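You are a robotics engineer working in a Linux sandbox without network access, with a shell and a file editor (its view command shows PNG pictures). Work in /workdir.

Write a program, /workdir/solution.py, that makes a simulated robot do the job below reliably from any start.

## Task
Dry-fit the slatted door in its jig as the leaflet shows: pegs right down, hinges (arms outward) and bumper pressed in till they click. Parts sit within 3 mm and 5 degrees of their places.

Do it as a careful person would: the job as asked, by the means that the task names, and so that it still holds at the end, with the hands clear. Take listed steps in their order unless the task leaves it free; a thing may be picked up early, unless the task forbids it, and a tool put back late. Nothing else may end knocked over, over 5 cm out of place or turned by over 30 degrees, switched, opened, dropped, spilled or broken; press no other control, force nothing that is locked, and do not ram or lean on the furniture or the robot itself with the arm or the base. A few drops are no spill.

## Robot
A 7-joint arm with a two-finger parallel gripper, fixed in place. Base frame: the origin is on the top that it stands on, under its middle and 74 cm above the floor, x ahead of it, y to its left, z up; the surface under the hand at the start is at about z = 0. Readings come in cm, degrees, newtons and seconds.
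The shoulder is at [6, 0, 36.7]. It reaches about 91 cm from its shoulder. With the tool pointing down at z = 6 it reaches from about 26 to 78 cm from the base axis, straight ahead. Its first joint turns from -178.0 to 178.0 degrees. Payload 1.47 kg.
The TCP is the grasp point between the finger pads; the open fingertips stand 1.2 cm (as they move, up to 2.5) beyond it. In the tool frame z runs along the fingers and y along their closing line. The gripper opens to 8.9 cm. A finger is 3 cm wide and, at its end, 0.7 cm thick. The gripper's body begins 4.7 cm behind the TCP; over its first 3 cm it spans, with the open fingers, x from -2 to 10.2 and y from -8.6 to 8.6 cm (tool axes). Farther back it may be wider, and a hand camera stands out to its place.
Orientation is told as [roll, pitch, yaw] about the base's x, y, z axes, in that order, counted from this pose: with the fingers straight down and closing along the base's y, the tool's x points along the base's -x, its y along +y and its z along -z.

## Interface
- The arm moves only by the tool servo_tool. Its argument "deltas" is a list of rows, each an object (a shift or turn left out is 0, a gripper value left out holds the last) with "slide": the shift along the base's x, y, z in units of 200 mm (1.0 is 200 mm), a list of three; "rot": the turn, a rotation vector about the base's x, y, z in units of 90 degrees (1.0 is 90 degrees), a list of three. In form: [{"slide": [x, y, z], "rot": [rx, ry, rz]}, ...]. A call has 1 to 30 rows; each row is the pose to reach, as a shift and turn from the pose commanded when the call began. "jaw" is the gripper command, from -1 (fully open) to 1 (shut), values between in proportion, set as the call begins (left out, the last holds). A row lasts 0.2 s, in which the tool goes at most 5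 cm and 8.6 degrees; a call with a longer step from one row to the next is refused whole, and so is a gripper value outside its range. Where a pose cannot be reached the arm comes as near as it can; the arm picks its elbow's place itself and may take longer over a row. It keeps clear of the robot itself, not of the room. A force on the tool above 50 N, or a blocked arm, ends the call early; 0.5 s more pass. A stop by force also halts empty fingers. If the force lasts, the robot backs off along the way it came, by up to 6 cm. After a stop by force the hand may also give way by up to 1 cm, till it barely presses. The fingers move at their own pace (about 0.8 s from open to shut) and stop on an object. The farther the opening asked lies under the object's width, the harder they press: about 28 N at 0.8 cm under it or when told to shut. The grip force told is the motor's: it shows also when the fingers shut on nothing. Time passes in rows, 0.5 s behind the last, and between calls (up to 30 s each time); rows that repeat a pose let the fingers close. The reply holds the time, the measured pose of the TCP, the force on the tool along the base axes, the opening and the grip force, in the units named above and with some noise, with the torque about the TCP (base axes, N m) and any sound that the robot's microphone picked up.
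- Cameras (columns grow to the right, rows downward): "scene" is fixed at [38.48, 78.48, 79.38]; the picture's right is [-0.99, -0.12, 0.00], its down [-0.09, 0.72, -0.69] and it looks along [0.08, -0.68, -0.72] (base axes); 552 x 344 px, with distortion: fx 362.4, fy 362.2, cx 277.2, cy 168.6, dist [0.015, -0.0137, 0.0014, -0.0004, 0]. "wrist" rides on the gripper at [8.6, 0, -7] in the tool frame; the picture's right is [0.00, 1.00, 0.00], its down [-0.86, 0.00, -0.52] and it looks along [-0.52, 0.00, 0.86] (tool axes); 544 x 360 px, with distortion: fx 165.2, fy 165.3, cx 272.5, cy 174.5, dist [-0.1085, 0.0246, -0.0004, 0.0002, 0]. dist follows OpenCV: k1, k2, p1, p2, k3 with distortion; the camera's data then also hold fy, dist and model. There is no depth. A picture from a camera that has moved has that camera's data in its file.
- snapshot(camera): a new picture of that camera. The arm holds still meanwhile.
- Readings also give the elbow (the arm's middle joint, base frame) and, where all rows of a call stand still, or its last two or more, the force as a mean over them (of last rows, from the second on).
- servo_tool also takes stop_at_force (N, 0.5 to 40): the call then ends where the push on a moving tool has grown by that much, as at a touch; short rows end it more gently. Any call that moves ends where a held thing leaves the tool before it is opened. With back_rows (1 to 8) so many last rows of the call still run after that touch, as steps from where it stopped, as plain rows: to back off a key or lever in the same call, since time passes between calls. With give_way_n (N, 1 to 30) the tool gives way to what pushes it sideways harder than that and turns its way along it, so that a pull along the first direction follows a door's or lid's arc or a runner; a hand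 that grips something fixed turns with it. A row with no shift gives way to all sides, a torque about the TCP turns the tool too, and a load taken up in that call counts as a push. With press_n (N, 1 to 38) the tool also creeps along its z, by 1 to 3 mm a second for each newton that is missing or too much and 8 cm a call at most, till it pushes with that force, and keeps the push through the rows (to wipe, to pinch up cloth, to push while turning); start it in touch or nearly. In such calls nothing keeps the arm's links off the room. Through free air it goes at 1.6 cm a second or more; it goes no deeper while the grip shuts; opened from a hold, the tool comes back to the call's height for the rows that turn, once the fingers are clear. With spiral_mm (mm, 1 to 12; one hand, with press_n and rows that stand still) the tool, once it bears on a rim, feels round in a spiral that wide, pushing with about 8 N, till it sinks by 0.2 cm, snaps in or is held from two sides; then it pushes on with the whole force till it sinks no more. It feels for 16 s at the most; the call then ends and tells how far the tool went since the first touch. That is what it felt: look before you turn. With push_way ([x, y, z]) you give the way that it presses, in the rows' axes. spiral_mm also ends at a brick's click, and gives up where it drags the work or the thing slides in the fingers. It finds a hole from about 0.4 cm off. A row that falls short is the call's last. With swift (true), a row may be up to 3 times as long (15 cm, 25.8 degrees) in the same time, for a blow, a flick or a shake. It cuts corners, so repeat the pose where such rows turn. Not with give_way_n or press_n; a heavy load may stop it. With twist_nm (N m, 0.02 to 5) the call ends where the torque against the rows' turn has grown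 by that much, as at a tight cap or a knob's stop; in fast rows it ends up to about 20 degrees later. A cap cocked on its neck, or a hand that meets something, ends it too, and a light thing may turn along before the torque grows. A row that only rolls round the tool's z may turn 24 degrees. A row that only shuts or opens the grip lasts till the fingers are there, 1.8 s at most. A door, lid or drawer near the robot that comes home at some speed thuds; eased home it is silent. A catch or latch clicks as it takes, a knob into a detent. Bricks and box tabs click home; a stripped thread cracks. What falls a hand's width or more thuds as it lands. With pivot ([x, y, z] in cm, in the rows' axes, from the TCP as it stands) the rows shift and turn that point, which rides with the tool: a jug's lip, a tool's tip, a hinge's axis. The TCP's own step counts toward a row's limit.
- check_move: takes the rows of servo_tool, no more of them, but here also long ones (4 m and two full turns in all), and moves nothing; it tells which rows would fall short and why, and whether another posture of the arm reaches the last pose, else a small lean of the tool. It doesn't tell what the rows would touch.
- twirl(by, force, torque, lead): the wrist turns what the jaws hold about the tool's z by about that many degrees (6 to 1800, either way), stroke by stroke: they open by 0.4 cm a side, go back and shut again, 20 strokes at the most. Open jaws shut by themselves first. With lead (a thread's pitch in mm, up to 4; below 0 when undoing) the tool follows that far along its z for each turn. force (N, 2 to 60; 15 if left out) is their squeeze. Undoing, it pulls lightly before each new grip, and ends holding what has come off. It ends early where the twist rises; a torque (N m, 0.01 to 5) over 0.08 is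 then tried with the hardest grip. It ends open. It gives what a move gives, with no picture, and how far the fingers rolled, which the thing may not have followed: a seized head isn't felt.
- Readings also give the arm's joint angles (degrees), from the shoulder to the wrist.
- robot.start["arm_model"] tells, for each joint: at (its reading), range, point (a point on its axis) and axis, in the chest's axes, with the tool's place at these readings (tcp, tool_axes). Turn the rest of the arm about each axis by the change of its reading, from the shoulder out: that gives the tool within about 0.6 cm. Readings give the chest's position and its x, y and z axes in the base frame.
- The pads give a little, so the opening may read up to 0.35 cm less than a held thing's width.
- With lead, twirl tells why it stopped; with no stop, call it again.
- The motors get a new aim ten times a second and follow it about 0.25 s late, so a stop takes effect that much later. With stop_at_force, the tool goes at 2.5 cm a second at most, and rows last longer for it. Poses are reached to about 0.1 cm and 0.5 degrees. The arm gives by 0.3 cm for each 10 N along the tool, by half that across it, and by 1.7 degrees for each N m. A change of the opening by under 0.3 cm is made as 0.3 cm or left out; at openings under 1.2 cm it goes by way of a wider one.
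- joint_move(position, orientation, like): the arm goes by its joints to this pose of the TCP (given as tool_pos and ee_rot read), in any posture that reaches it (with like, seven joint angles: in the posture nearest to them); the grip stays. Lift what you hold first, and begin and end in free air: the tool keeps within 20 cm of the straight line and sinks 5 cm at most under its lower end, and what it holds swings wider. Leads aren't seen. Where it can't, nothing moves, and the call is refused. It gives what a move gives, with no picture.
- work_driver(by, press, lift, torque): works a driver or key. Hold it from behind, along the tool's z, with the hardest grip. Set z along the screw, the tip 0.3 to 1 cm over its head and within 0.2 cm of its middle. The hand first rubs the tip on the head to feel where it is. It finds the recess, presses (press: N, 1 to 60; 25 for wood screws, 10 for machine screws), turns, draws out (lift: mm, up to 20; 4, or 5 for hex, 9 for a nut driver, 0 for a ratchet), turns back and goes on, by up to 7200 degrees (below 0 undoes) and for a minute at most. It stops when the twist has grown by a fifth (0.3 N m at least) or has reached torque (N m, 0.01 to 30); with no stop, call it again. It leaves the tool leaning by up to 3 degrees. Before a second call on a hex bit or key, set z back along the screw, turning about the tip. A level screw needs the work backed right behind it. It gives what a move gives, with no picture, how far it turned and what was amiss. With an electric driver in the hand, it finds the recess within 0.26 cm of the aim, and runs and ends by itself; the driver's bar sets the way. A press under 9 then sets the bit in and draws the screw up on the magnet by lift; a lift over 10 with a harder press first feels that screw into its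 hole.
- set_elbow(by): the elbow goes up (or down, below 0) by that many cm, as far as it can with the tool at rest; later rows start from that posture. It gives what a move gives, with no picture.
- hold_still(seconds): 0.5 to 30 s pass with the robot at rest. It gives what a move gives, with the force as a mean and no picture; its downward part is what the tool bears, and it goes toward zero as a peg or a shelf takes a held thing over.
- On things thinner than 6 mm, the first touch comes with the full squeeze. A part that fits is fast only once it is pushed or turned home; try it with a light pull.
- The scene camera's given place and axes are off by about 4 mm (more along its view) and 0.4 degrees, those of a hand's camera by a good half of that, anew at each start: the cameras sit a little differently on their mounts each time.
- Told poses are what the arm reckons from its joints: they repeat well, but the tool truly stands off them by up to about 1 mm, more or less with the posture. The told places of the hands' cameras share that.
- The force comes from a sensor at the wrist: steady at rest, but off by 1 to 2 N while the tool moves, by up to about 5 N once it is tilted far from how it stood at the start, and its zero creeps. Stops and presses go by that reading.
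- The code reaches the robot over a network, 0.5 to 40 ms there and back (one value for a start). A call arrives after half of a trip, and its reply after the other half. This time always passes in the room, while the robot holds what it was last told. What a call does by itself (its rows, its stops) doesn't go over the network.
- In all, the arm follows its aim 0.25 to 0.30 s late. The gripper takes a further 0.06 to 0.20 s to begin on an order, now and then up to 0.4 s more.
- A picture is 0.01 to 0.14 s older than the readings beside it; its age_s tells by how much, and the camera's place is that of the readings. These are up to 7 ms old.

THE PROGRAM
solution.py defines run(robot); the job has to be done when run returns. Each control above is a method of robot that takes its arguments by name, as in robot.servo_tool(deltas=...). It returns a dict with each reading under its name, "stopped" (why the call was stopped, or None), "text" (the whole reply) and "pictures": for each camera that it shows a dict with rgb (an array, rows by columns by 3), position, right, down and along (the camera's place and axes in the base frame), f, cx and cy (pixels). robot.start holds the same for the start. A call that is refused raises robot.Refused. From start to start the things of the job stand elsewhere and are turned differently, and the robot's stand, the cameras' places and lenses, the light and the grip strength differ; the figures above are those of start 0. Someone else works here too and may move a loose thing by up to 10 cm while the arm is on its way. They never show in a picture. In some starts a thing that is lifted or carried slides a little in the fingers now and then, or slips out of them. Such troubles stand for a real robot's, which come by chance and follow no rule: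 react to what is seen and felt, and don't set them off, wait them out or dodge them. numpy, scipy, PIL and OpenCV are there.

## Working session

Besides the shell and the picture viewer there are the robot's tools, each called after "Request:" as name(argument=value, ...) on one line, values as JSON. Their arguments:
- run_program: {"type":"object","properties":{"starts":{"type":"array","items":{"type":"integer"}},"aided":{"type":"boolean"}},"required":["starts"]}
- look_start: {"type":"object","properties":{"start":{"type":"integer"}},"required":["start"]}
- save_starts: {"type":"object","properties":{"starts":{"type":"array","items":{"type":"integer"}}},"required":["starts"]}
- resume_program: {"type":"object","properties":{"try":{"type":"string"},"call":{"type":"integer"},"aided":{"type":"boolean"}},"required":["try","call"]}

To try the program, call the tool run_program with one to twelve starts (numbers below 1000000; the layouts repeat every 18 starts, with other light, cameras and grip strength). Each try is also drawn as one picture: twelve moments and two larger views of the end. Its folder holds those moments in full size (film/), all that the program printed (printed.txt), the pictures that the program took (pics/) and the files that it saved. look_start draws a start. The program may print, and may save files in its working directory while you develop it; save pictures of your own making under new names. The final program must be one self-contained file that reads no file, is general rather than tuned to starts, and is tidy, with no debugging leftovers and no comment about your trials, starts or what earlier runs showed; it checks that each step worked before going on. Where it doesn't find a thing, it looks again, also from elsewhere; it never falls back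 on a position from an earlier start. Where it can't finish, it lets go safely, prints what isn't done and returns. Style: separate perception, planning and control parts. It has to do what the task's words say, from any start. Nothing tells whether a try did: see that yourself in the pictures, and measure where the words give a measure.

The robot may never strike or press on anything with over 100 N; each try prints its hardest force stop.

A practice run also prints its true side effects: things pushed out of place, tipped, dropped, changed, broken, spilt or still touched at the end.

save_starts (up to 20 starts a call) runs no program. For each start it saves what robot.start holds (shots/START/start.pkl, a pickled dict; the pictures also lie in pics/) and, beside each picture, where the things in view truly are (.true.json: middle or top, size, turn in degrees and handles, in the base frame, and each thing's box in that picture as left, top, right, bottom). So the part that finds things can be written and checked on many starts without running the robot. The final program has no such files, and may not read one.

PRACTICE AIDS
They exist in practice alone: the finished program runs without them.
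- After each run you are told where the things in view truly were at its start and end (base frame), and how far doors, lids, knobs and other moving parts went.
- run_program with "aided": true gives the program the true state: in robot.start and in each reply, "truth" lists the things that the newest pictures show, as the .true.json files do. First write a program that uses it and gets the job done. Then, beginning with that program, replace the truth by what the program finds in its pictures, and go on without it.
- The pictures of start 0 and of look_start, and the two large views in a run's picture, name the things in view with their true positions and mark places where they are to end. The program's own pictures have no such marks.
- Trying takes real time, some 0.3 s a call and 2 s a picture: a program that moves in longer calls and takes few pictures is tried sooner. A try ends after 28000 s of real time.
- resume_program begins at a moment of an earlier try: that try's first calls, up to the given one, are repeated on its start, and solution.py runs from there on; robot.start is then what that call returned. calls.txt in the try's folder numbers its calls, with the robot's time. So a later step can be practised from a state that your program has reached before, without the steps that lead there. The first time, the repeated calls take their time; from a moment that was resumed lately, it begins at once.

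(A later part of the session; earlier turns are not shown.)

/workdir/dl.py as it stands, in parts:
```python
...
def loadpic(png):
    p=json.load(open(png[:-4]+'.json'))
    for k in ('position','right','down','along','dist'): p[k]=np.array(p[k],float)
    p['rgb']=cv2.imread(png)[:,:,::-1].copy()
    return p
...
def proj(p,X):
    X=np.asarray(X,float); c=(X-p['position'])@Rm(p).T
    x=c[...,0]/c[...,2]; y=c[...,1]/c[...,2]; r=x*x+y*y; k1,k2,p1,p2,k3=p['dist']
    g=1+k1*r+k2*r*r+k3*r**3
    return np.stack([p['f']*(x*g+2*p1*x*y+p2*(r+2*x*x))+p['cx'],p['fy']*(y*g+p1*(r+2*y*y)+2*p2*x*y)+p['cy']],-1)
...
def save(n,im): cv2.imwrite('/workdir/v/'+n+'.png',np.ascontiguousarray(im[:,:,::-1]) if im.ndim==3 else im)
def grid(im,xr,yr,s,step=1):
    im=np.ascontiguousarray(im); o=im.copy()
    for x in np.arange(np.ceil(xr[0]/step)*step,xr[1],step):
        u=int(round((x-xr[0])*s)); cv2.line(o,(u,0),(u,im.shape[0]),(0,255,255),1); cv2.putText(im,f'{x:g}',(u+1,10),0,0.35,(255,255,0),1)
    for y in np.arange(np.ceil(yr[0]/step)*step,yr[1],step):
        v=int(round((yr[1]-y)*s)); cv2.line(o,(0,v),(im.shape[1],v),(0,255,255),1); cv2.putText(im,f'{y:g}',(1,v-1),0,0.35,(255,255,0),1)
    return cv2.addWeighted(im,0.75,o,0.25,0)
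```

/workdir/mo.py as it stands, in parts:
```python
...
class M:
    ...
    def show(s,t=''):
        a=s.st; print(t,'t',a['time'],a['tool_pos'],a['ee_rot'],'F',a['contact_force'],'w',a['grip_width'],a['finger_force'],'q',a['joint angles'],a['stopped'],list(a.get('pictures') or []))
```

```bash
cd /workdir; d=$(ls -d runs/* | tail -1); head -32 $d/printed.txt | cut -c1-200
```

```text
up 1.0 [32.47, -15.94, 37.98] [0.0, 0.0, -0.2] F [0.0, -0.1, -0.2] w 8.88 0.1 [-54 -36  18 138  11  76 138] 
jm [ 14 -14   0 126   0  68 -31] 5.0 [44.99, 9.99, 36.0] [0.1, -0.1, -135.1] F [-0.1, -0.2, -0.3] w 8.88 0.2 [ 12 -14   2 126   0  68 -31] 
jm [  5  20   0 130   0  30 -40] 6.5 [51.98, 3.96, 12.01] [0.0, -0.2, -135.3] F [-0.1, -0.2, 0.3] w 8.88 0.0 [  6  20  -1 130   1  30 -40] 
go 8.3 [70.09, -13.95, 11.97] [-0.2, -0.1, -135.1] F [0.0, -0.1, 0.1] w 8.88 0.0 [-10  51  -3  76   2  53 -58] 
go 11.4 [29.89, 16.94, 12.02] [0.2, -0.1, -135.2] F [0.3, -0.2, 0.3] w 8.88 0.1 [ 22  -5  14 165   3  20 -12] 
go 13.2 [25.1, 40.02, 11.99] [0.2, -0.1, -135.0] F [0.0, -0.8, 0.3] w 8.88 0.1 [ 41  19  22 134 -15  30  30] 
go 15.7 [51.99, 3.94, 11.98] [-0.2, -0.1, -134.9] F [0.1, -0.4, -0.2] w 8.88 0.0 [ -4  20   8 130  -5  30 -36] 
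jm [  5  24   0 130   0  26 -40] 16.6 [51.95, 3.99, 8.95] [-0.1, -0.1, -135.0] F [-0.2, -0.3, -0.4] w 8.88 0.2 [  4  24   1 130  -1  26 -40] 
fine 17.4 [52.39, 4.01, 9.05] [0.0, -0.1, -134.9] F [-0.1, -0.1, -0.1] w 8.88 0.0 [  4  25   1 129  -1  26 -40] 
fine 18.1 [52.26, 4.04, 8.96] [0.0, -0.1, -134.9] F [0.0, 0.0, -0.2] w 8.88 0.1 [  4  25   1 130  -1  26 -40] 
hold 19.7 [52.27, 4.03, 8.97] [0.0, -0.1, -134.9] F [-0.1, -0.1, -0.1] w 8.88 0.1 [  4  25   1 130  -1  26 -40] 
fine 20.4 [52.27, 4.03, 8.97] [0.0, -0.1, -134.9] F [-0.1, -0.1, 0.1] w 8.88 0.0 [  4  25   1 130  -1  26 -40] 
fine 21.2 [52.36, 4.02, 9.07] [-0.2, 0.4, -135.4] F [0.0, 0.0, 0.0] w 8.88 0.0 [  4  25   1 130   0  26 -40] 
hold 22.7 [52.36, 4.01, 9.06] [-0.2, 0.4, -135.4] F [-0.1, -0.1, -0.1] w 8.88 0.0 [  4  25   1 130   0  26 -40] 
fine 23.5 [52.02, 3.98, 8.01] [0.4, 0.1, -135.0] F [-0.3, 0.2, 0.3] w 8.88 0.0 [  5  26   0 130  -1  24 -39] 
fine 24.3 [52.06, 4.05, 8.03] [-0.1, -0.2, -135.0] F [0.2, 0.0, 0.0] w 8.88 0.0 [  4  26   1 130  -1  25 -39] 
hold 25.8 [52.04, 4.04, 8.01] [-0.1, -0.2, -135.0] F [-0.1, 0.0, 0.0] w 8.88 0.0 [  4  26   1 130  -1  25 -39] 
touch 31.4 [52.05, 4.02, 3.82] [0.0, 0.1, -135.0] F [-0.1, 0.1, 0.4] w 8.88 0.0 [  4  33   1 128  -1  19 -39] stopped in row 14: the force on the tool changed by as much as was asked; the commanded po
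touch 37.4 [52.1, 3.94, 4.48] [-0.1, 0.2, -135.0] F [-0.2, -0.1, 1.0] w 7.0 0.1 [  4  32   1 129  -1  20 -40] stopped in row 11: the force on the tool changed by as much as was asked; the commanded po
touch 42.9 [52.04, 4.03, 4.9] [-0.1, 0.3, -135.0] F [0.2, 0.4, 0.7] w 5.0 0.1 [  4  31   1 129  -1  20 -39] stopped in row 8: the force on the tool changed by as much as was asked; the commanded pose 
touch 48.0 [52.03, 3.93, 5.06] [-0.1, 0.1, -135.0] F [0.1, -0.1, 0.3] w 3.48 0.0 [  4  31   1 129  -1  20 -39] stopped in row 7: the force on the tool changed by as much as was asked; the commanded po
touch 53.2 [52.01, 4.03, 5.11] [-0.1, 0.2, -135.0] F [-0.2, -0.3, 0.6] w 2.0 0.0 [  4  31   1 129  -1  20 -39] stopped in row 7: the force on the tool changed by as much as was asked; the commanded po
touch 58.5 [52.02, 3.99, 5.09] [-0.1, 0.2, -135.0] F [-0.2, -0.2, 0.9] w 1.0 0.1 [  4  31   1 129  -1  20 -39] stopped in row 7: the force on the tool changed by as much as was asked; the commanded po
touch 63.6 [52.04, 4.03, 5.03] [0.0, 0.2, -135.0] F [-0.2, -0.2, 0.9] w 0.0 22.3 [  4  31   1 129  -2  20 -39] stopped in row 7: the force on the tool changed by as much as was asked; the commanded po
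time: 63.6
tool_pos: [52.04, 4.03, 5.03]
ee_rot: [0.0, 0.2, -135.0]
contact_force: [-0.2, -0.2, 0.9]
torque: [0.01, -0.02, 0.01]
grip_width: 0.0
finger_force: 22.3
joint angles: [3.5, 30.8, 1.2, 129.1, -1.5, 20.0, -39.1]
```

```bash
cd /workdir; cat > t1.py <<'E'
from dl import *
fs=sorted(glob.glob('runs/006_start1/pics/*wrist.png'))[1:]
P=[loadpic(f) for f in fs]
W=[8.9,7,5,3.5,2,1,0]; T=[1.22,1.88,2.3,2.46,2.51,2.49,2.43]
out=[]
for p,w,t in zip(P,W,T):
    q=dict(p); s,c=np.sin(np.radians(31.1)),np.cos(np.radians(31.1))
    q.update(position=np.array([8.6,0,-7]),right=np.array([0,1.,0]),down=np.array([-c,0,-s]),along=np.array([-s,0,c]))
    im=cv2.resize((255*(p['rgb']/255.)**0.6).astype(np.uint8),None,fx=2,fy=2,interpolation=cv2.INTER_CUBIC)
    for sg in (1,-1):
        V=np.array([[x,sg*(w/2+y),t-z] for x in (-1.5,1.5) for y,z in ((0,0),(0.7,0),(1.5,4),(0,4))])
        uv=(proj(q,V)+.5)*2-.5
        for a,b in ((0,1),(1,2),(2,3),(3,0),(4,5),(5,6),(6,7),(7,4),(0,4),(1,5),(2,6),(3,7)):
            if sg>0: cv2.line(im,tuple(uv[a].round().astype(int)),tuple(uv[b].round().astype(int)),(0,255,0),1)
    out.append(im[300:640,244:844])
save('a',np.vstack([np.hstack(out[0:1]+out[2:3]),np.hstack(out[4:5]+out[6:7])]))
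E
python3 t1.py
```

```text
(no output)
```

View /workdir/v/a.png

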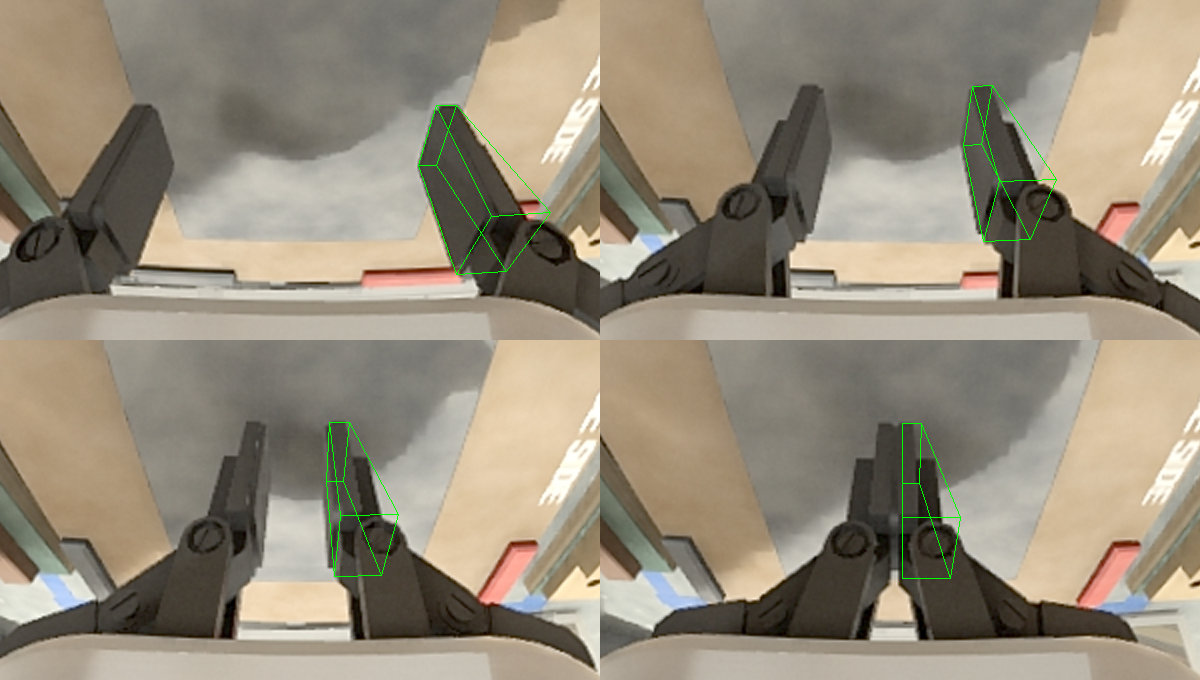

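```bash
mkdir -p /workdir/src; cd /workdir; cat > src/00_base.py <<'E'
"""Dry-fits the slatted door in its jig: stiles, rails, pegs, slats, hinges, bumper.

Lengths are in cm, angles in degrees, poses are 4 x 4 matrices in the robot's base frame.
The jig's frame has x from the hinge side to the bumper side and y along the stiles.
"""
import copy
import itertools

import cv2
import numpy as np
from scipy.spatial import cKDTree
from scipy.spatial.transform import Rotation

# ======================================================================================
# Geometry
# ======================================================================================

X, Y, Z = np.eye(3)


def unit(v):
    v = np.asarray(v, float)
    return v / np.maximum(np.linalg.norm(v, axis=-1, keepdims=True), 1e-12)


def shift(x=0.0, y=0.0, z=0.0):
    pose = np.eye(4)
    pose[:3, 3] = x, y, z
    return pose


def turn(axis, degrees):
    return twist(np.r_[0, 0, 0, unit(axis) * np.radians(degrees)])


def twist(step):
    """The pose of a shift (first three values) and a rotation vector in radians."""
    pose = shift(*step[:3])
    pose[:3, :3] = cv2.Rodrigues(np.array(step[3:], float))[0]
    return pose


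def frame(x_axis, z_axis, origin=(0, 0, 0)):
    """The pose with this z axis whose x axis lies nearest to the given one."""
    z_axis = unit(z_axis)
    y_axis = unit(np.cross(z_axis, x_axis))
    pose = shift(*origin)
    pose[:3, :3] = np.c_[np.cross(y_axis, z_axis), y_axis, z_axis]
    return pose


def inverse(pose):
    result = np.eye(4)
    result[:3, :3] = pose[:3, :3].T
    result[:3, 3] = -pose[:3, :3].T @ pose[:3, 3]
    return result


def apply(pose, points):
    return np.asarray(points, float) @ pose[:3, :3].T + pose[:3, 3]


def moved(pose, step):
    """The pose shifted and turned about its own origin, along and about the base axes."""
    result = pose.copy()
    result[:3, :3] = twist(step)[:3, :3] @ pose[:3, :3]
    result[:3, 3] += step[:3]
    return result


def difference(pose, start):
    """The step for which moved(start, step) is pose."""
    rotation = Rotation.from_matrix(pose[:3, :3] @ start[:3, :3].T).as_rotvec()
    return np.r_[pose[:3, 3] - start[:3, 3], rotation]


def gap(pose, other):
    """The distance and the angle between two poses."""
    step = difference(pose, other)
    return np.linalg.norm(step[:3]), np.degrees(np.linalg.norm(step[3:]))


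def raised(pose, height):
    return shift(z=height) @ pose


def heading(vector):
    return np.degrees(np.arctan2(vector[1], vector[0]))


def lean(vector):
    """The angle between a direction and straight up."""
    return np.degrees(np.arccos(np.clip(unit(vector)[2], -1, 1)))


def wrap(degrees):
    return (degrees + 180) % 360 - 180


E
cat > src/10_shape.py <<'E'
# ======================================================================================
# Perception: the shapes of the things
# ======================================================================================

class Shape:
    """A solid of boxes (x0, x1, y0, y1, z0, z1) and upright cylinders (x, y, radius, z0, z1),
    with circles (middle, normal, radius) drawn on it for holes and screw heads."""

    def __init__(self, boxes=(), rounds=(), circles=(), step=0.3, floor=-np.inf):
        self.boxes = np.array(boxes, float).reshape(-1, 3, 2)
        self.boxes.sort(axis=2)
        self.rounds = np.array(rounds, float).reshape(-1, 5)
        self.step = step
        pieces = [self._box_edges(box) for box in self.boxes]
        for x, y, radius, low, high in self.rounds:
            for z, side in ((low, -1), (high, 1)):
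                points, along, out = self._ring((x, y, z), Z, radius)
                pieces.append(self._creases(points, along, out, np.tile(side * Z, (len(out), 1))))
        for middle, normal, radius in circles:
            points, along, out = self._ring(middle, normal, radius)
            pieces.append((points, along, np.tile(normal, (len(out), 1))))
        points, along, out = (np.concatenate(column) for column in zip(*pieces))
        keep = np.unique(np.round(np.c_[points / step * 1.5, np.abs(along)]), axis=0, return_index=True)[1]
        keep = np.sort(keep[points[keep, 2] > floor])
        self.points, self.along, self.out = points[keep], along[keep], out[keep]
        self.low, self.high = points.min(0), points.max(0)

    def _ring(self, middle, normal, radius):
        count = max(16, int(2 * np.pi * radius / self.step))
        angle = np.arange(count) * 2 * np.pi / count
        axes = frame(np.roll(normal, 1), normal)[:3, :3]
        out = np.c_[np.cos(angle), np.sin(angle)] @ axes[:, :2].T
        return middle + radius * out, np.cross(normal, out), out

    def _box_edges(self, box):
        edges = []
        for axis in range(3):
            first, second = (axis + 1) % 3, (axis + 2) % 3
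            count = int((box[axis, 1] - box[axis, 0]) / self.step)
            for i, j in itertools.product((0, 1), repeat=2):
                points = np.zeros((count, 3))
                points[:, axis] = np.interp(np.arange(count) + 0.5, (0, count), box[axis])
                points[:, first], points[:, second] = box[first, i], box[second, j]
                ones = np.ones((count, 1))
                axes = np.eye(3)
                edges.append(self._creases(points, ones * axes[axis], ones * axes[first] * (2 * i - 1),
                                           ones * axes[second] * (2 * j - 1)))
        return [np.concatenate(column) for column in zip(*edges)]

    def _creases(self, points, along, first, second):
        """Keeps the points at which the whole solid has an edge, with the way out of it."""
        ways = np.stack([first + second, first - second, second - first, -first - second], 1)
        free = self.distance((points[:, None] + 0.01 * ways).reshape(-1, 3)).reshape(-1, 4) > 0
        keep = free.sum(1) % 2 == 1
        return points[keep], along[keep], unit((ways * free[..., None]).sum(1)[keep])

    def distance(self, points):
        """Each point's distance from the solid; below zero inside."""
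        result = np.full(len(points), np.inf)
        overs = []
        if len(self.boxes):
            overs.append(np.maximum(self.boxes[:, :, 0] - points[:, None], points[:, None] - self.boxes[:, :, 1]))
        if len(self.rounds):
            x, y, radius, low, high = self.rounds.T
            radial = np.hypot(points[:, :1] - x, points[:, 1:2] - y) - radius
            overs.append(np.stack([radial, np.maximum(low - points[:, 2:], points[:, 2:] - high)], -1))
        for over in overs:
            each = np.linalg.norm(np.maximum(over, 0), axis=-1) + np.minimum(over.max(-1), 0)
            result = np.minimum(result, each.min(1))
        return result

    def hides(self, points, eye):
        """Whether the solid lies between each point and the eye."""
        ray = eye - points
        ray = np.where(np.abs(ray) < 1e-9, 1e-9, ray)
        hidden = np.zeros(len(points), bool)
        a, b = (self.low - points) / ray, (self.high - points) / ray
        near = np.maximum(np.minimum(a, b).max(1), 0) < np.minimum(np.maximum(a, b).min(1), 1)
        if not near.any():
            return hidden
        points, ray = points[near, None], ray[near, None]
        if len(self.boxes):
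            a, b = (self.boxes[:, :, 0] - points) / ray, (self.boxes[:, :, 1] - points) / ray
            hit = np.maximum(np.minimum(a, b).max(2), 0) < np.minimum(np.maximum(a, b).min(2), 1)
            hidden[near] = hit.any(1)
        if len(self.rounds):
            offset = points[..., :2] - self.rounds[:, :2]
            square = (ray[..., :2] ** 2).sum(-1)
            middle = -(offset * ray[..., :2]).sum(-1) / square
            half = np.sqrt(np.maximum(middle ** 2 - ((offset ** 2).sum(-1) - self.rounds[:, 2] ** 2) / square, 0))
            a, b = ((self.rounds[:, k] - points[..., 2]) / ray[..., 2] for k in (3, 4))
            enter = np.maximum(np.maximum(np.minimum(a, b), middle - half), 0)
            hidden[near] |= (enter < np.minimum(np.minimum(np.maximum(a, b), middle + half), 1)).any(1)
        return hidden

    def edges(self, eye):
        """The edge points that show from the eye, with their directions and ways out."""
        pieces = [(self.points, self.along, self.out)]
        for x, y, radius, low, high in self.rounds:
            away = np.hypot(eye[0] - x, eye[1] - y)
            if away > 1.5 * radius:
                count = max(3, int((high - low) / self.step))
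                heights = np.interp(np.arange(count) + 0.5, (0, count), (low, high))
                for side in (-1, 1):
                    angle = np.arctan2(eye[1] - y, eye[0] - x) + side * np.arccos(radius / away)
                    out = np.tile((np.cos(angle), np.sin(angle), 0), (count, 1))
                    pieces.append((radius * out + (x, y, 0) + heights[:, None] * Z, np.tile(Z, (count, 1)), out))
        points, along, out = (np.concatenate(column) for column in zip(*pieces))
        shown = ~self.hides(points + 0.012 * out, eye)
        return points[shown], along[shown], out[shown]


E
cat > src/12_parts.py <<'E'
SLAT_ROWS = (-8.4, -4.2, 0.0, 4.2, 8.4)


def stile_shape(holes):
    """A stile with its notches toward +x and its laps open upward."""
    boxes = [(-2.5, 2.5, -16, 16, -0.9, 0), (-2.5, 1.45, -11.45, 11.45, 0, 0.9)]
    ends = np.r_[-11.45, np.add.outer(SLAT_ROWS, (-1.05, 1.05)).ravel(), 11.45]
    boxes += [(1.45, 2.5, a, b, 0, 0.9) for a, b in ends.reshape(-1, 2)]
    circles = [((0, y, z), way, 0.53) for y in (-13.75, 13.75) for z, way in ((0, Z), (-0.9, -Z))]
    return Shape(boxes, circles=circles + [((x, y, 0.9), Z, radius) for x, y, radius in holes])


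def jig_shape():
    boxes = [(-14, 14, -18, 18, 0, 2), (-6.9, 6.9, -11.4, 11.4, 2, 2.6)]
    for x, y in itertools.product((-1, 1), repeat=2):
        boxes += [(12.1 * x, 13.6 * x, 8.5 * y, 15 * y, 2, 2.7), (4.5 * x, 11.5 * x, 16.1 * y, 17.6 * y, 2, 2.7)]
    return Shape(boxes, step=0.4, floor=0.1)


JIG = jig_shape()
HINGE_STILE = stile_shape([(-0.6, y, 1.3) for y in (-7.5, 7.5)])
BUMPER_STILE = stile_shape([(-0.7, 0, 0.5)])
RAIL = Shape([(-12, 12, -2.25, 2.25, 0, 0.9), (-6.95, 6.95, -2.25, 2.25, -0.9, 0)],
             circles=[((x, 0, z), way, 0.53) for x in (-9.5, 9.5) for z, way in ((0.9, Z), (0, -Z))])
SLAT = Shape([(-7.95, 7.95, -1, 1, -0.6, 0.6)])
PEG = Shape(rounds=[(0, 0, 0.5, -1.8, 1.8)], step=0.15)


class Body:
    """A shape at a pose."""

    def __init__(self, shape, pose):
        self.shape, self.pose = shape, pose

    @property
    def place(self):
        return self.pose[:3, 3]

    def distance(self, points):
        return self.shape.distance(apply(inverse(self.pose), points))

    def hides(self, points, eye):
        back = inverse(self.pose)
        return self.shape.hides(apply(back, points), apply(back, eye))


def finger_reach(opening):
    """How far the fingertips stand beyond the TCP at this opening."""
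    return float(np.interp(opening, (0, 1, 2, 3.5, 5, 6, 7, 8, 8.9),
                           (2.43, 2.49, 2.51, 2.46, 2.3, 2.12, 1.88, 1.56, 1.22)))


E
cat > src/20_view.py <<'E'
# ======================================================================================
# Perception: pictures, and fitting shapes to their edges
# ======================================================================================

class Mount:
    """How a camera truly sits, relative to its told pose."""

    def __init__(self):
        self.pose = np.eye(4)


class View:
    """A picture with its camera. tool and opening are given for the camera on the hand."""

    def __init__(self, picture, mount, tool=None, opening=None):
        self.rgb, self.mount, self.tool, self.opening = picture["rgb"], mount, tool, opening
        self.told = frame(picture["right"], picture["along"], picture["position"])
        self.focal = np.array([picture["f"], picture.get("fy", picture["f"])])
        self.centre = np.array([picture["cx"], picture["cy"]])
        self.lens = np.array(picture.get("dist", np.zeros(5)), float)
        self.smooth = cv2.GaussianBlur(self.rgb.astype(np.float32), (0, 0), 0.7)
        self.slopes = [cv2.Sobel(self.smooth, -1, i, 1 - i, scale=1 / 8) for i in (1, 0)]
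        self.light = cv2.GaussianBlur(self.smooth.mean(2), (0, 0), 2.5) + 40
        self.hand = None if tool is None else Body(self._hand_shape(opening), tool)

    @staticmethod
    def _hand_shape(opening):
        hand = Shape.__new__(Shape)
        tip, half = finger_reach(opening), opening / 2
        boxes = [(-4, 3.9, -9, 9, -14, -5.4)]
        for side in (-1, 1):
            boxes += [(-1.65, 1.65, side * (half - 0.08), side * (half + 0.85), tip - 4.5, tip + 0.15),
                      (-1.2, 1.2, side * half, side * (half + 1.45), tip - 4.5, tip - 0.6),
                      (-2, 2, side * min(half - 0.1, 1.5), side * (half + 2.2), -9, tip - 4.6),
                      (-2, 2, side * (half - 0.1), side * (half + 2.2), -9, tip - 3.5),
                      (-2, 2, side * half, side * 9, -9, tip - 4.6)]
        hand.boxes, hand.rounds = np.sort(np.reshape(boxes, (-1, 3, 2)), axis=2), np.zeros((0, 5))
        hand.low, hand.high = hand.boxes[:, :, 0].min(0), hand.boxes[:, :, 1].max(0)
        return hand

    @property
    def pose(self):
        return self.told @ self.mount.pose

    @property
    def eye(self):
        return self.pose[:3, 3]

    def pixels_of_local(self, local):
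        depth = np.maximum(local[..., 2], 1e-3)
        x, y = local[..., 0] / depth, local[..., 1] / depth
        k1, k2, p1, p2, k3 = self.lens
        r2 = np.minimum(x * x + y * y, 50)
        gain = 1 + r2 * (k1 + r2 * (k2 + r2 * k3))
        bent = np.stack([x * gain + 2 * p1 * x * y + p2 * (r2 + 2 * x * x),
                         y * gain + p1 * (r2 + 2 * y * y) + 2 * p2 * x * y], -1)
        return bent * self.focal + self.centre

    def pixels(self, points):
        return self.pixels_of_local(apply(inverse(self.pose), points))

    def inside(self, pixels, margin=4):
        return ((pixels > margin) & (pixels < np.array(self.rgb.shape[1::-1]) - 1 - margin)).all(-1)

    def sees(self, points, others=()):
        """Whether the points are in the picture and behind neither the hand nor the others."""
        seen = self.inside(self.pixels(points))
        for body in ([self.hand] if self.hand else []) + list(others):
            if seen.any():
                seen[seen] = ~body.hides(points[seen], self.eye)
        return seen

    def outline(self, body, others=()):
        """The body's visible edge points, their pixels and the edges' normals in the picture."""
        points, along, out = body.shape.edges(apply(inverse(body.pose), self.eye))
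        axes = body.pose[:3, :3].T
        points, along, out = apply(body.pose, points), along @ axes, out @ axes
        seen = self.sees(points + 0.06 * out, [other for other in others if other is not body])
        points, along = points[seen], along[seen]
        pixels = self.pixels(points)
        run = self.pixels(points + 0.01 * along) - pixels
        long_enough = np.linalg.norm(run, axis=1) > 0.002 * self.focal[0] / np.linalg.norm(points - self.eye, axis=1)
        return points[long_enough], pixels[long_enough], unit(run[long_enough, ::-1] * (1, -1))

    def contrast(self, pixels, normals, offsets):
        """The strength of edges across the normals, at these offsets from the pixels."""
        spots = (pixels[:, None] + offsets[:, None] * normals[:, None]).astype(np.float32)
        dx, dy = (cv2.remap(slope, spots, None, cv2.INTER_CUBIC) for slope in self.slopes)
        nx, ny = normals[:, 0, None, None], normals[:, 1, None, None]
        power = ((dx * nx + dy * ny) ** 2 - (dx * ny - dy * nx) ** 2).mean(-1)
        return np.sqrt(np.maximum(power, 0)) / cv2.remap(self.light, pixels[:, None].astype(np.float32), None,
                                                         cv2.INTER_LINEAR, borderMode=cv2.BORDER_REPLICATE)

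    def nearest_edges(self, pixels, normals, reach):
        """The offset to the likeliest edge along each normal, and how clear it is (0 to 1)."""
        offsets = np.arange(-reach - 1, reach + 1.01, 0.5)
        strength = self.contrast(pixels, normals, offsets)
        inner = strength[:, 2:-2]
        peaks = (inner >= strength[:, 1:-3]) & (inner > strength[:, 3:-1])
        clear = inner ** 2 / (inner ** 2 + 0.025 ** 2)
        best = (peaks * clear * np.sqrt(inner) * np.exp(-(offsets[2:-2] / reach) ** 2 * 1.5)).argmax(1)
        rows = np.arange(len(pixels))
        before, at, after = (strength[rows, best + k] for k in (0, 2, 4))
        fine = np.clip(0.5 * (before - after) / np.minimum(before - 2 * at + after, -1e-6), -0.5, 0.5)
        return offsets[best + 2] + fine, clear[rows, best] * peaks[rows, best]


def crowded(pixels, normals, span=3.5):
    """Marks edge points that have another edge running alongside, too close to tell apart."""
    marks = np.zeros(len(pixels), bool)
    i, j = cKDTree(pixels).query_pairs(span + 1, output_type="ndarray").T
    across = np.abs(((pixels[i] - pixels[j]) * normals[i]).sum(1))
    close = (np.abs((normals[i] * normals[j]).sum(1)) > 0.97) & (across > 0.6) & (across < span)
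    marks[i[close]] = marks[j[close]] = True
    return marks


def measure_edges(view, body, others, reach):
    """Pairs the body's edges with the picture's: points in the body's frame, normals, targets, weights."""
    points, pixels, normals = view.outline(body, others)
    if len(points) < 3:
        return None
    offsets, weights = view.nearest_edges(pixels, normals, reach)
    weights = weights * np.where(crowded(pixels, normals), 0.15, 1.0)
    return apply(inverse(body.pose), points), normals, (pixels * normals).sum(1) + offsets, weights


def edge_errors(view, body, pairs):
    """The pairs' errors in pixels, with their derivatives by the body's and by the mount's steps."""
    points, normals, targets, _ = pairs
    points = apply(body.pose, points)
    local = apply(inverse(view.pose), points)
    at = (view.pixels_of_local(local + 1e-3 * np.r_[np.zeros((1, 3)), np.eye(3)][:, None]) * normals).sum(-1)
    slope = (at[1:] - at[0]).T / 1e-3
    world = slope @ view.pose[:3, :3].T
    return targets - at[0], np.c_[world, np.cross(points - body.place, world)], -np.c_[slope, np.cross(local, slope)]


def spread(across, up, tilt, spin):
    """The stiffness of a belief in a pose, from its deviations in cm and degrees."""
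    return np.diag(1 / np.array([across, across, up, *np.radians([tilt, tilt, spin])]) ** 2)


def fit(bodies, views, belief, reaches=(6, 3, 2), others=(), mount=None):
    """Moves the bodies, and the mount if one is given, till their edges lie on those of the views."""
    starts = [body.pose for body in bodies]
    size = 6 * len(bodies) + 6
    everything = list(bodies) + [other for other in others if other not in bodies]
    for reach in reaches:
        found = [(view, k, measure_edges(view, body, everything, reach))
                 for view in views for k, body in enumerate(bodies)]
        for scale in (0.6 * reach, 0.4 * reach, 0.3 * reach):
            normal, pull = np.zeros((size, size)), np.zeros(size)
            for view, k, pairs in found:
                if pairs is not None:
                    errors, by_body, by_mount = edge_errors(view, bodies[k], pairs)
                    weights = pairs[3] / (1 + (errors / scale) ** 2) ** 2 * min(1.0, 1 / scale) * 0.5
                    rows = np.c_[by_body, by_mount * (view.mount is mount)]
                    index = np.r_[6 * k:6 * k + 6, size - 6:size]
                    normal[np.ix_(index, index)] += rows.T @ (rows * weights[:, None])
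                    pull[index] += rows.T @ (errors * weights)
            for k, body in enumerate(bodies):
                normal[6 * k:6 * k + 6, 6 * k:6 * k + 6] += belief
                pull[6 * k:6 * k + 6] -= belief @ difference(body.pose, starts[k])
            stiffness = spread(0.25, 0.25, 0.3, 0.3)
            normal[-6:, -6:] += stiffness
            if mount:
                pull[-6:] -= stiffness @ difference(mount.pose, np.eye(4))
            steps = np.linalg.solve(normal, pull).reshape(-1, 6)
            for body, step in zip(bodies, steps):
                body.pose = moved(body.pose, step)
            if mount:
                mount.pose = mount.pose @ twist(steps[-1])


def support(body, views, others=()):
    """The share of the body's edges that the views bear out, and how many edge points they show."""
    total, count = 0.0, 0
    for view in views:
        _, pixels, normals = view.outline(body, others)
        if len(pixels) >= 3:
            offsets, clear = view.nearest_edges(pixels, normals, 2)
            total += (clear * np.exp(-(offsets / 1.3) ** 2)).sum()
            count += len(pixels)
    return total / max(count, 1), count


E
cat > dv.py <<'E'
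import glob,json,os,pickle,time,sys
import dl
from dl import save,loadpic
_src=''.join(open(f).read() for f in sorted(glob.glob('/workdir/src/*.py')))
exec(compile(_src,'src','exec'))
_s,_c=np.sin(np.radians(31.1)),np.cos(np.radians(31.1))
CAM0=frame((0,1,0),(-_s,0,_c),(8.6,0,-7))
def mkview(f,mount,opening=8.9):
    p=loadpic(f)
    if 'scene' in f: return View(p,mount)
    told=frame(p['right'],p['along'],p['position'])
    return View(p,mount,told@inverse(CAM0),opening)
def flat(x,y,z,yaw): return shift(x,y,z)@turn(Z,yaw)
def draw(view,bodies,others=(),s=3,box=None,flip=True,gam=0.8,cols=None):
    im=cv2.resize((255*(view.rgb/255.)**gam).astype(np.uint8),None,fx=s,fy=s,interpolation=cv2.INTER_CUBIC)
    for k,b in enumerate(bodies):
        _,px,_n=view.outline(b,list(bodies)+list(others))
        for u in ((px+.5)*s-.5).round().astype(int): im[u[1]:u[1]+2,u[0]:u[0]+2]=(cols[k] if cols else (0,255,0))
    if box is not None:
        c=view.pixels(np.array(box[0]))*s; h=int(box[1]*s)
        im=cv2.getRectSubPix(im,(2*h,2*h),tuple(np.clip(c,0,np.array(im.shape[1::-1])).round()))
    return im[::-1,::-1] if flip else im
def tile(ims,n):
    ims=list(ims)
    while len(ims)%n: ims.append(ims[0]*0)
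    return np.vstack([np.hstack(ims[i:i+n]) for i in range(0,len(ims),n)])
def ps(p): return '[%.2f %.2f %.2f | %.2f %.2f %.2f]'%(*p[:3,3],*Rotation.from_matrix(p[:3,:3]).as_euler('xyz',degrees=True))
E
cat > t2.py <<'E'
from dv import *
M=Mount(); V=[mkview(f,M) for f in sorted(glob.glob('runs/005_start1/pics/*wrist.png'))[1:]]
B=[Body(JIG,flat(52.3,4.2,0,135)),Body(HINGE_STILE,flat(72.4,-16.1,2.1,135)),Body(BUMPER_STILE,flat(66.7,-10.4,2.1,-45)),Body(RAIL,flat(76.4,-23,2.1,-135)),Body(RAIL,flat(83.9,-29,2.1,39))]
B+=[Body(SLAT,flat(x,y,1.8,-132)) for x,y in ((34.3,14),(30.5,17.3),(26.8,20.6),(23,23.9),(19.3,27.2))]
t=time.time(); fit(B,V[10:],spread(.5,.2,.3,2),(6,4,3,2,2),mount=M); print(time.time()-t)
print('mount',ps(M.pose))
for b in B: print(ps(b.pose),support(b,V[10:],B))
pickle.dump((M.pose,[b.pose for b in B]),open('v/cal1.pkl','wb'))
# per-edge offsets
def offs(b):
    G={}
    for v in V[10:]:
        pr=measure_edges(v,b,B,3)
        if pr is None: continue
        e,J,_=edge_errors(v,b,pr); J=J[:,:3]@b.pose[:3,:3]
        idx=cKDTree(b.shape.points).query(pr[0])[1]
        for i,ee,j,w in zip(idx,e,J,pr[3]):
            a=b.shape.along[i]; p=b.shape.points[i]
            if w<0.3: continue
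            if np.abs(a).max()<0.9999 or abs(b.shape.out[i]).max()>0.99: continue
            ax=np.abs(a).argmax(); o=[k for k in range(3) if k!=ax]
            sg=np.array([np.sign(p[k]) if (k==1 or (k==0 and b.shape in (JIG,RAIL,SLAT))) else 1 for k in o])
            G.setdefault(('xyz'[ax],)+tuple(np.round(p[o]*sg,2)),[]).append(np.r_[j[o]*sg,ee])
    for k in sorted(G):
        A=np.array(G[k])
        if len(A)<40 or k[0]=='z': continue
        w=np.ones(len(A))
        for _ in range(8):
            x=np.linalg.solve((A[:,:2].T*w)@A[:,:2]+np.eye(2)*50,(A[:,:2].T*w)@A[:,2]); r=A[:,2]-A[:,:2]@x; w=1/(1+(r/.7)**2)
        print('   along',k[0],'(%.2f,%.2f)->(%.2f,%.2f) n=%d r=%.2f'%(*k[1:],*(np.array(k[1:])+x),len(A),np.median(np.abs(r))))
for k in (0,1,3,5): print(k); offs(B[k])
E
python3 t2.py
```

```text
2.322101354598999
mount [0.19 0.09 0.33 | -0.04 0.08 -0.13]
[52.27 4.20 -0.07 | -0.04 -0.01 134.91] (np.float64(0.6502894643932245), 11726)
[72.34 -16.19 2.05 | 0.02 0.16 134.59] (np.float64(0.6961601551867785), 6667)
[66.72 -10.49 2.05 | -0.02 0.05 -45.42] (np.float64(0.7578817722791559), 7515)
[76.39 -23.16 2.06 | -0.13 0.04 -135.39] (np.float64(0.8162578875144165), 2416)
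[83.83 -29.13 2.08 | 0.07 0.01 39.30] (np.float64(0.8195710232732897), 1861)
[34.29 13.95 1.78 | -0.16 0.34 -131.71] (np.float64(0.7029489237719774), 1422)
[30.47 17.33 1.70 | -0.01 0.16 -131.46] (np.float64(0.7402177061057373), 1103)
[26.76 20.66 1.71 | -0.04 0.10 -131.60] (np.float64(0.7632772374634231), 885)
[23.08 23.94 1.75 | 0.03 -0.03 -131.89] (np.float64(0.7544348475237777), 836)
[19.23 27.29 1.67 | -0.03 0.03 -132.29] (np.float64(0.694821314631258), 740)
0
   along x (8.50,2.00)->(8.38,2.18) n=55 r=0.21
   along x (8.50,2.70)->(8.43,2.57) n=115 r=0.38
   along x (11.40,2.00)->(11.55,2.03) n=100 r=0.28
   along x (11.40,2.60)->(11.40,2.56) n=630 r=0.31
   along x (15.00,2.70)->(15.04,2.73) n=112 r=0.32
   along x (16.10,2.00)->(16.00,2.17) n=387 r=0.16
   along x (16.10,2.70)->(16.07,2.56) n=399 r=0.31
   along x (17.60,2.70)->(17.53,2.72) n=356 r=0.26
   along x (18.00,2.00)->(17.95,2.11) n=644 r=0.58
   along y (4.50,2.00)->(4.43,2.12) n=60 r=0.23
   along y (4.50,2.70)->(4.43,2.58) n=88 r=0.32
   along y (6.90,2.00)->(6.96,2.07) n=260 r=0.19
   along y (6.90,2.60)->(6.90,2.56) n=1015 r=0.52
   along y (11.50,2.70)->(11.51,2.69) n=93 r=0.68
   along y (12.10,2.00)->(12.04,2.14) n=330 r=0.23
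   along y (12.10,2.70)->(12.08,2.56) n=619 r=0.37
   along y (13.60,2.70)->(13.68,2.60) n=457 r=0.36
   along y (14.00,2.00)->(13.97,2.06) n=1579 r=0.41
1
   along x (1.05,0.90)->(1.04,0.91) n=54 r=0.26
   along x (3.15,0.90)->(3.12,0.92) n=57 r=0.15
   along x (5.25,0.90)->(5.23,0.91) n=60 r=0.17
   along x (7.35,0.90)->(7.29,0.93) n=58 r=0.12
   along x (9.45,0.90)->(9.40,0.90) n=63 r=0.17
   along x (11.45,0.90)->(11.45,0.89) n=216 r=0.17
   along x (16.00,0.00)->(16.00,-0.00) n=326 r=0.18
   along y (-2.50,0.00)->(-2.48,-0.01) n=265 r=0.17
   along y (-2.50,0.90)->(-2.50,0.92) n=702 r=0.13
   along y (1.45,0.00)->(1.48,-0.25) n=117 r=0.26
   along y (1.45,0.90)->(1.49,0.90) n=311 r=0.16
   along y (2.50,-0.90)->(2.49,-0.87) n=645 r=0.19
   along y (2.50,0.00)->(2.49,-0.06) n=579 r=0.40
   along y (2.50,0.90)->(2.49,0.90) n=353 r=0.14
3
   along x (2.25,-0.90)->(2.23,-0.85) n=296 r=0.18
   along x (2.25,0.00)->(2.24,0.08) n=204 r=0.19
   along x (2.25,0.90)->(2.25,0.89) n=1056 r=0.15
   along y (12.00,0.90)->(12.00,0.89) n=176 r=0.14
5
   along x (1.00,-0.60)->(1.00,-0.51) n=335 r=0.33
   along x (1.00,0.60)->(1.00,0.54) n=634 r=0.35
   along y (7.95,0.60)->(7.92,0.57) n=69 r=0.31
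```

```bash
cd /workdir; python3 - <<'E'
s=open('src/12_parts.py').read()
s=s.replace("(-8.4, -4.2, 0.0, 4.2, 8.4)","(-8.35, -4.175, 0.0, 4.175, 8.35)")
s=s.replace("boxes = [(-2.5, 2.5, -16, 16, -0.9, 0), (-2.5, 1.45, -11.45, 11.45, 0, 0.9)]","boxes = [(-2.5, 2.5, -16, 16, -0.9, -0.3), (-2.5, 1.5, -11.45, 11.45, -0.3, 0.9),\n             (-2.5, 2.5, -16, -11.45, -0.3, 0), (-2.5, 2.5, 11.45, 16, -0.3, 0)]")
s=s.replace("(1.45, 2.5, a, b, 0, 0.9)","(1.5, 2.5, a, b, -0.3, 0.9)")
s=s.replace("(-6.9, 6.9, -11.4, 11.4, 2, 2.6)","(-6.92, 6.92, -11.42, 11.42, 2, 2.58)").replace("(12.1 * x, 13.6 * x, 8.5 * y, 15 * y, 2, 2.7), (4.5 * x, 11.5 * x, 16.1 * y, 17.6 * y, 2, 2.7)","(12.08 * x, 13.62 * x, 8.45 * y, 15 * y, 2, 2.62),\n                  (4.45 * x, 11.5 * x, 16.08 * y, 17.58 * y, 2, 2.62)")
open('src/12_parts.py','w').write(s)
E
cat > t3.py <<'E'
from dv import *
M=Mount(); V=[mkview(f,M) for f in sorted(glob.glob('runs/005_start1/pics/*wrist.png'))[1:]]
M.pose,ps_=pickle.load(open('v/cal1.pkl','rb'))
B=[Body(s,p) for s,p in zip([JIG,HINGE_STILE,BUMPER_STILE,RAIL,RAIL]+[SLAT]*5,ps_)]
fit(B,V,spread(.5,.2,.3,2),(2,2),mount=M); print(ps(M.pose))
pickle.dump((M.pose,[b.pose for b in B]),open('v/cal1.pkl','wb'))
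def circ(b,x,y,z,rs):
    best=[]
    for r in rs:
        c=Body(Shape(circles=[((0,0,0),Z,r)],step=.15),b.pose@shift(x,y,z)); fit([c],V[10:],spread(.5,.01,.01,.01),(5,3,2,2),others=B)
        e=np.concatenate([np.abs(edge_errors(v,c,p)[0]) for v in V[10:] for p in [measure_edges(v,c,B,2)] if p is not None])
        best.append((np.median(e),r,apply(inverse(b.pose),c.place)))
    e,r,p=min(best,key=lambda t:t[0]); print('circle',np.round(p,2),'r %.3f e %.2f'%(r,e))
for y in (-7.5,7.5): circ(B[1],-.6,y,.9,np.arange(1.2,1.4,.02))
circ(B[2],-.7,0,.9,np.arange(.42,.6,.015))
for y in (-13.75,13.75): circ(B[1],0,y,0,np.arange(.45,.6,.015))
for x in (-9.5,9.5): circ(B[3],x,0,.9,np.arange(.45,.6,.015))
def o(v,P,xr,yr,s=40):
    xs=np.arange(xr[0],xr[1],1/s);ys=np.arange(yr[1],yr[0],-1/s)
    G=apply(P,np.stack(list(np.meshgrid(xs,ys))+[np.zeros((len(ys),len(xs)))],-1))
    return dl.grid(cv2.remap(v.rgb,v.pixels(G).astype(np.float32),None,cv2.INTER_CUBIC),xr,yr,s)
SB=flat(31.6,26,0,138.2)
save('a',np.hstack([o(V[6],SB@shift(z=2.5),(-14,2),(-17,0),45),o(V[9],SB@shift(z=2.5),(-2,14),(-17,0),45)]))
H=SB@shift(-7,-11.5,2.5)
def side(v,P): return o(v,P,(-3,3),(-1,6),80)
save('b',np.hstack([side(V[5],H@shift(y=-.7)@turn(X,90)),side(V[4],SB@shift(2.5,-11.5,2.5)@turn(Z,90)@turn(X,90)),side(V[7],SB@shift(9,-11.5,2.5)@turn(Z,90)@turn(X,90))]))
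E
python3 t3.py
```

```text
[0.20 0.10 0.32 | -0.05 0.06 -0.14]
circle [-0.7 -7.8  0.9] r 1.320 e 0.18
circle [-0.7   7.81  0.9 ] r 1.320 e 0.14
circle [-0.61 -0.    0.9 ] r 0.525 e 0.15
circle [ 1.000e-02 -1.375e+01 -0.000e+00] r 0.510 e 0.13
circle [ 0.02 13.76 -0.  ] r 0.480 e 0.14
circle [-9.52 -0.01  0.9 ] r 0.510 e 0.16
circle [ 9.5  -0.02  0.9 ] r 0.495 e 0.18
```

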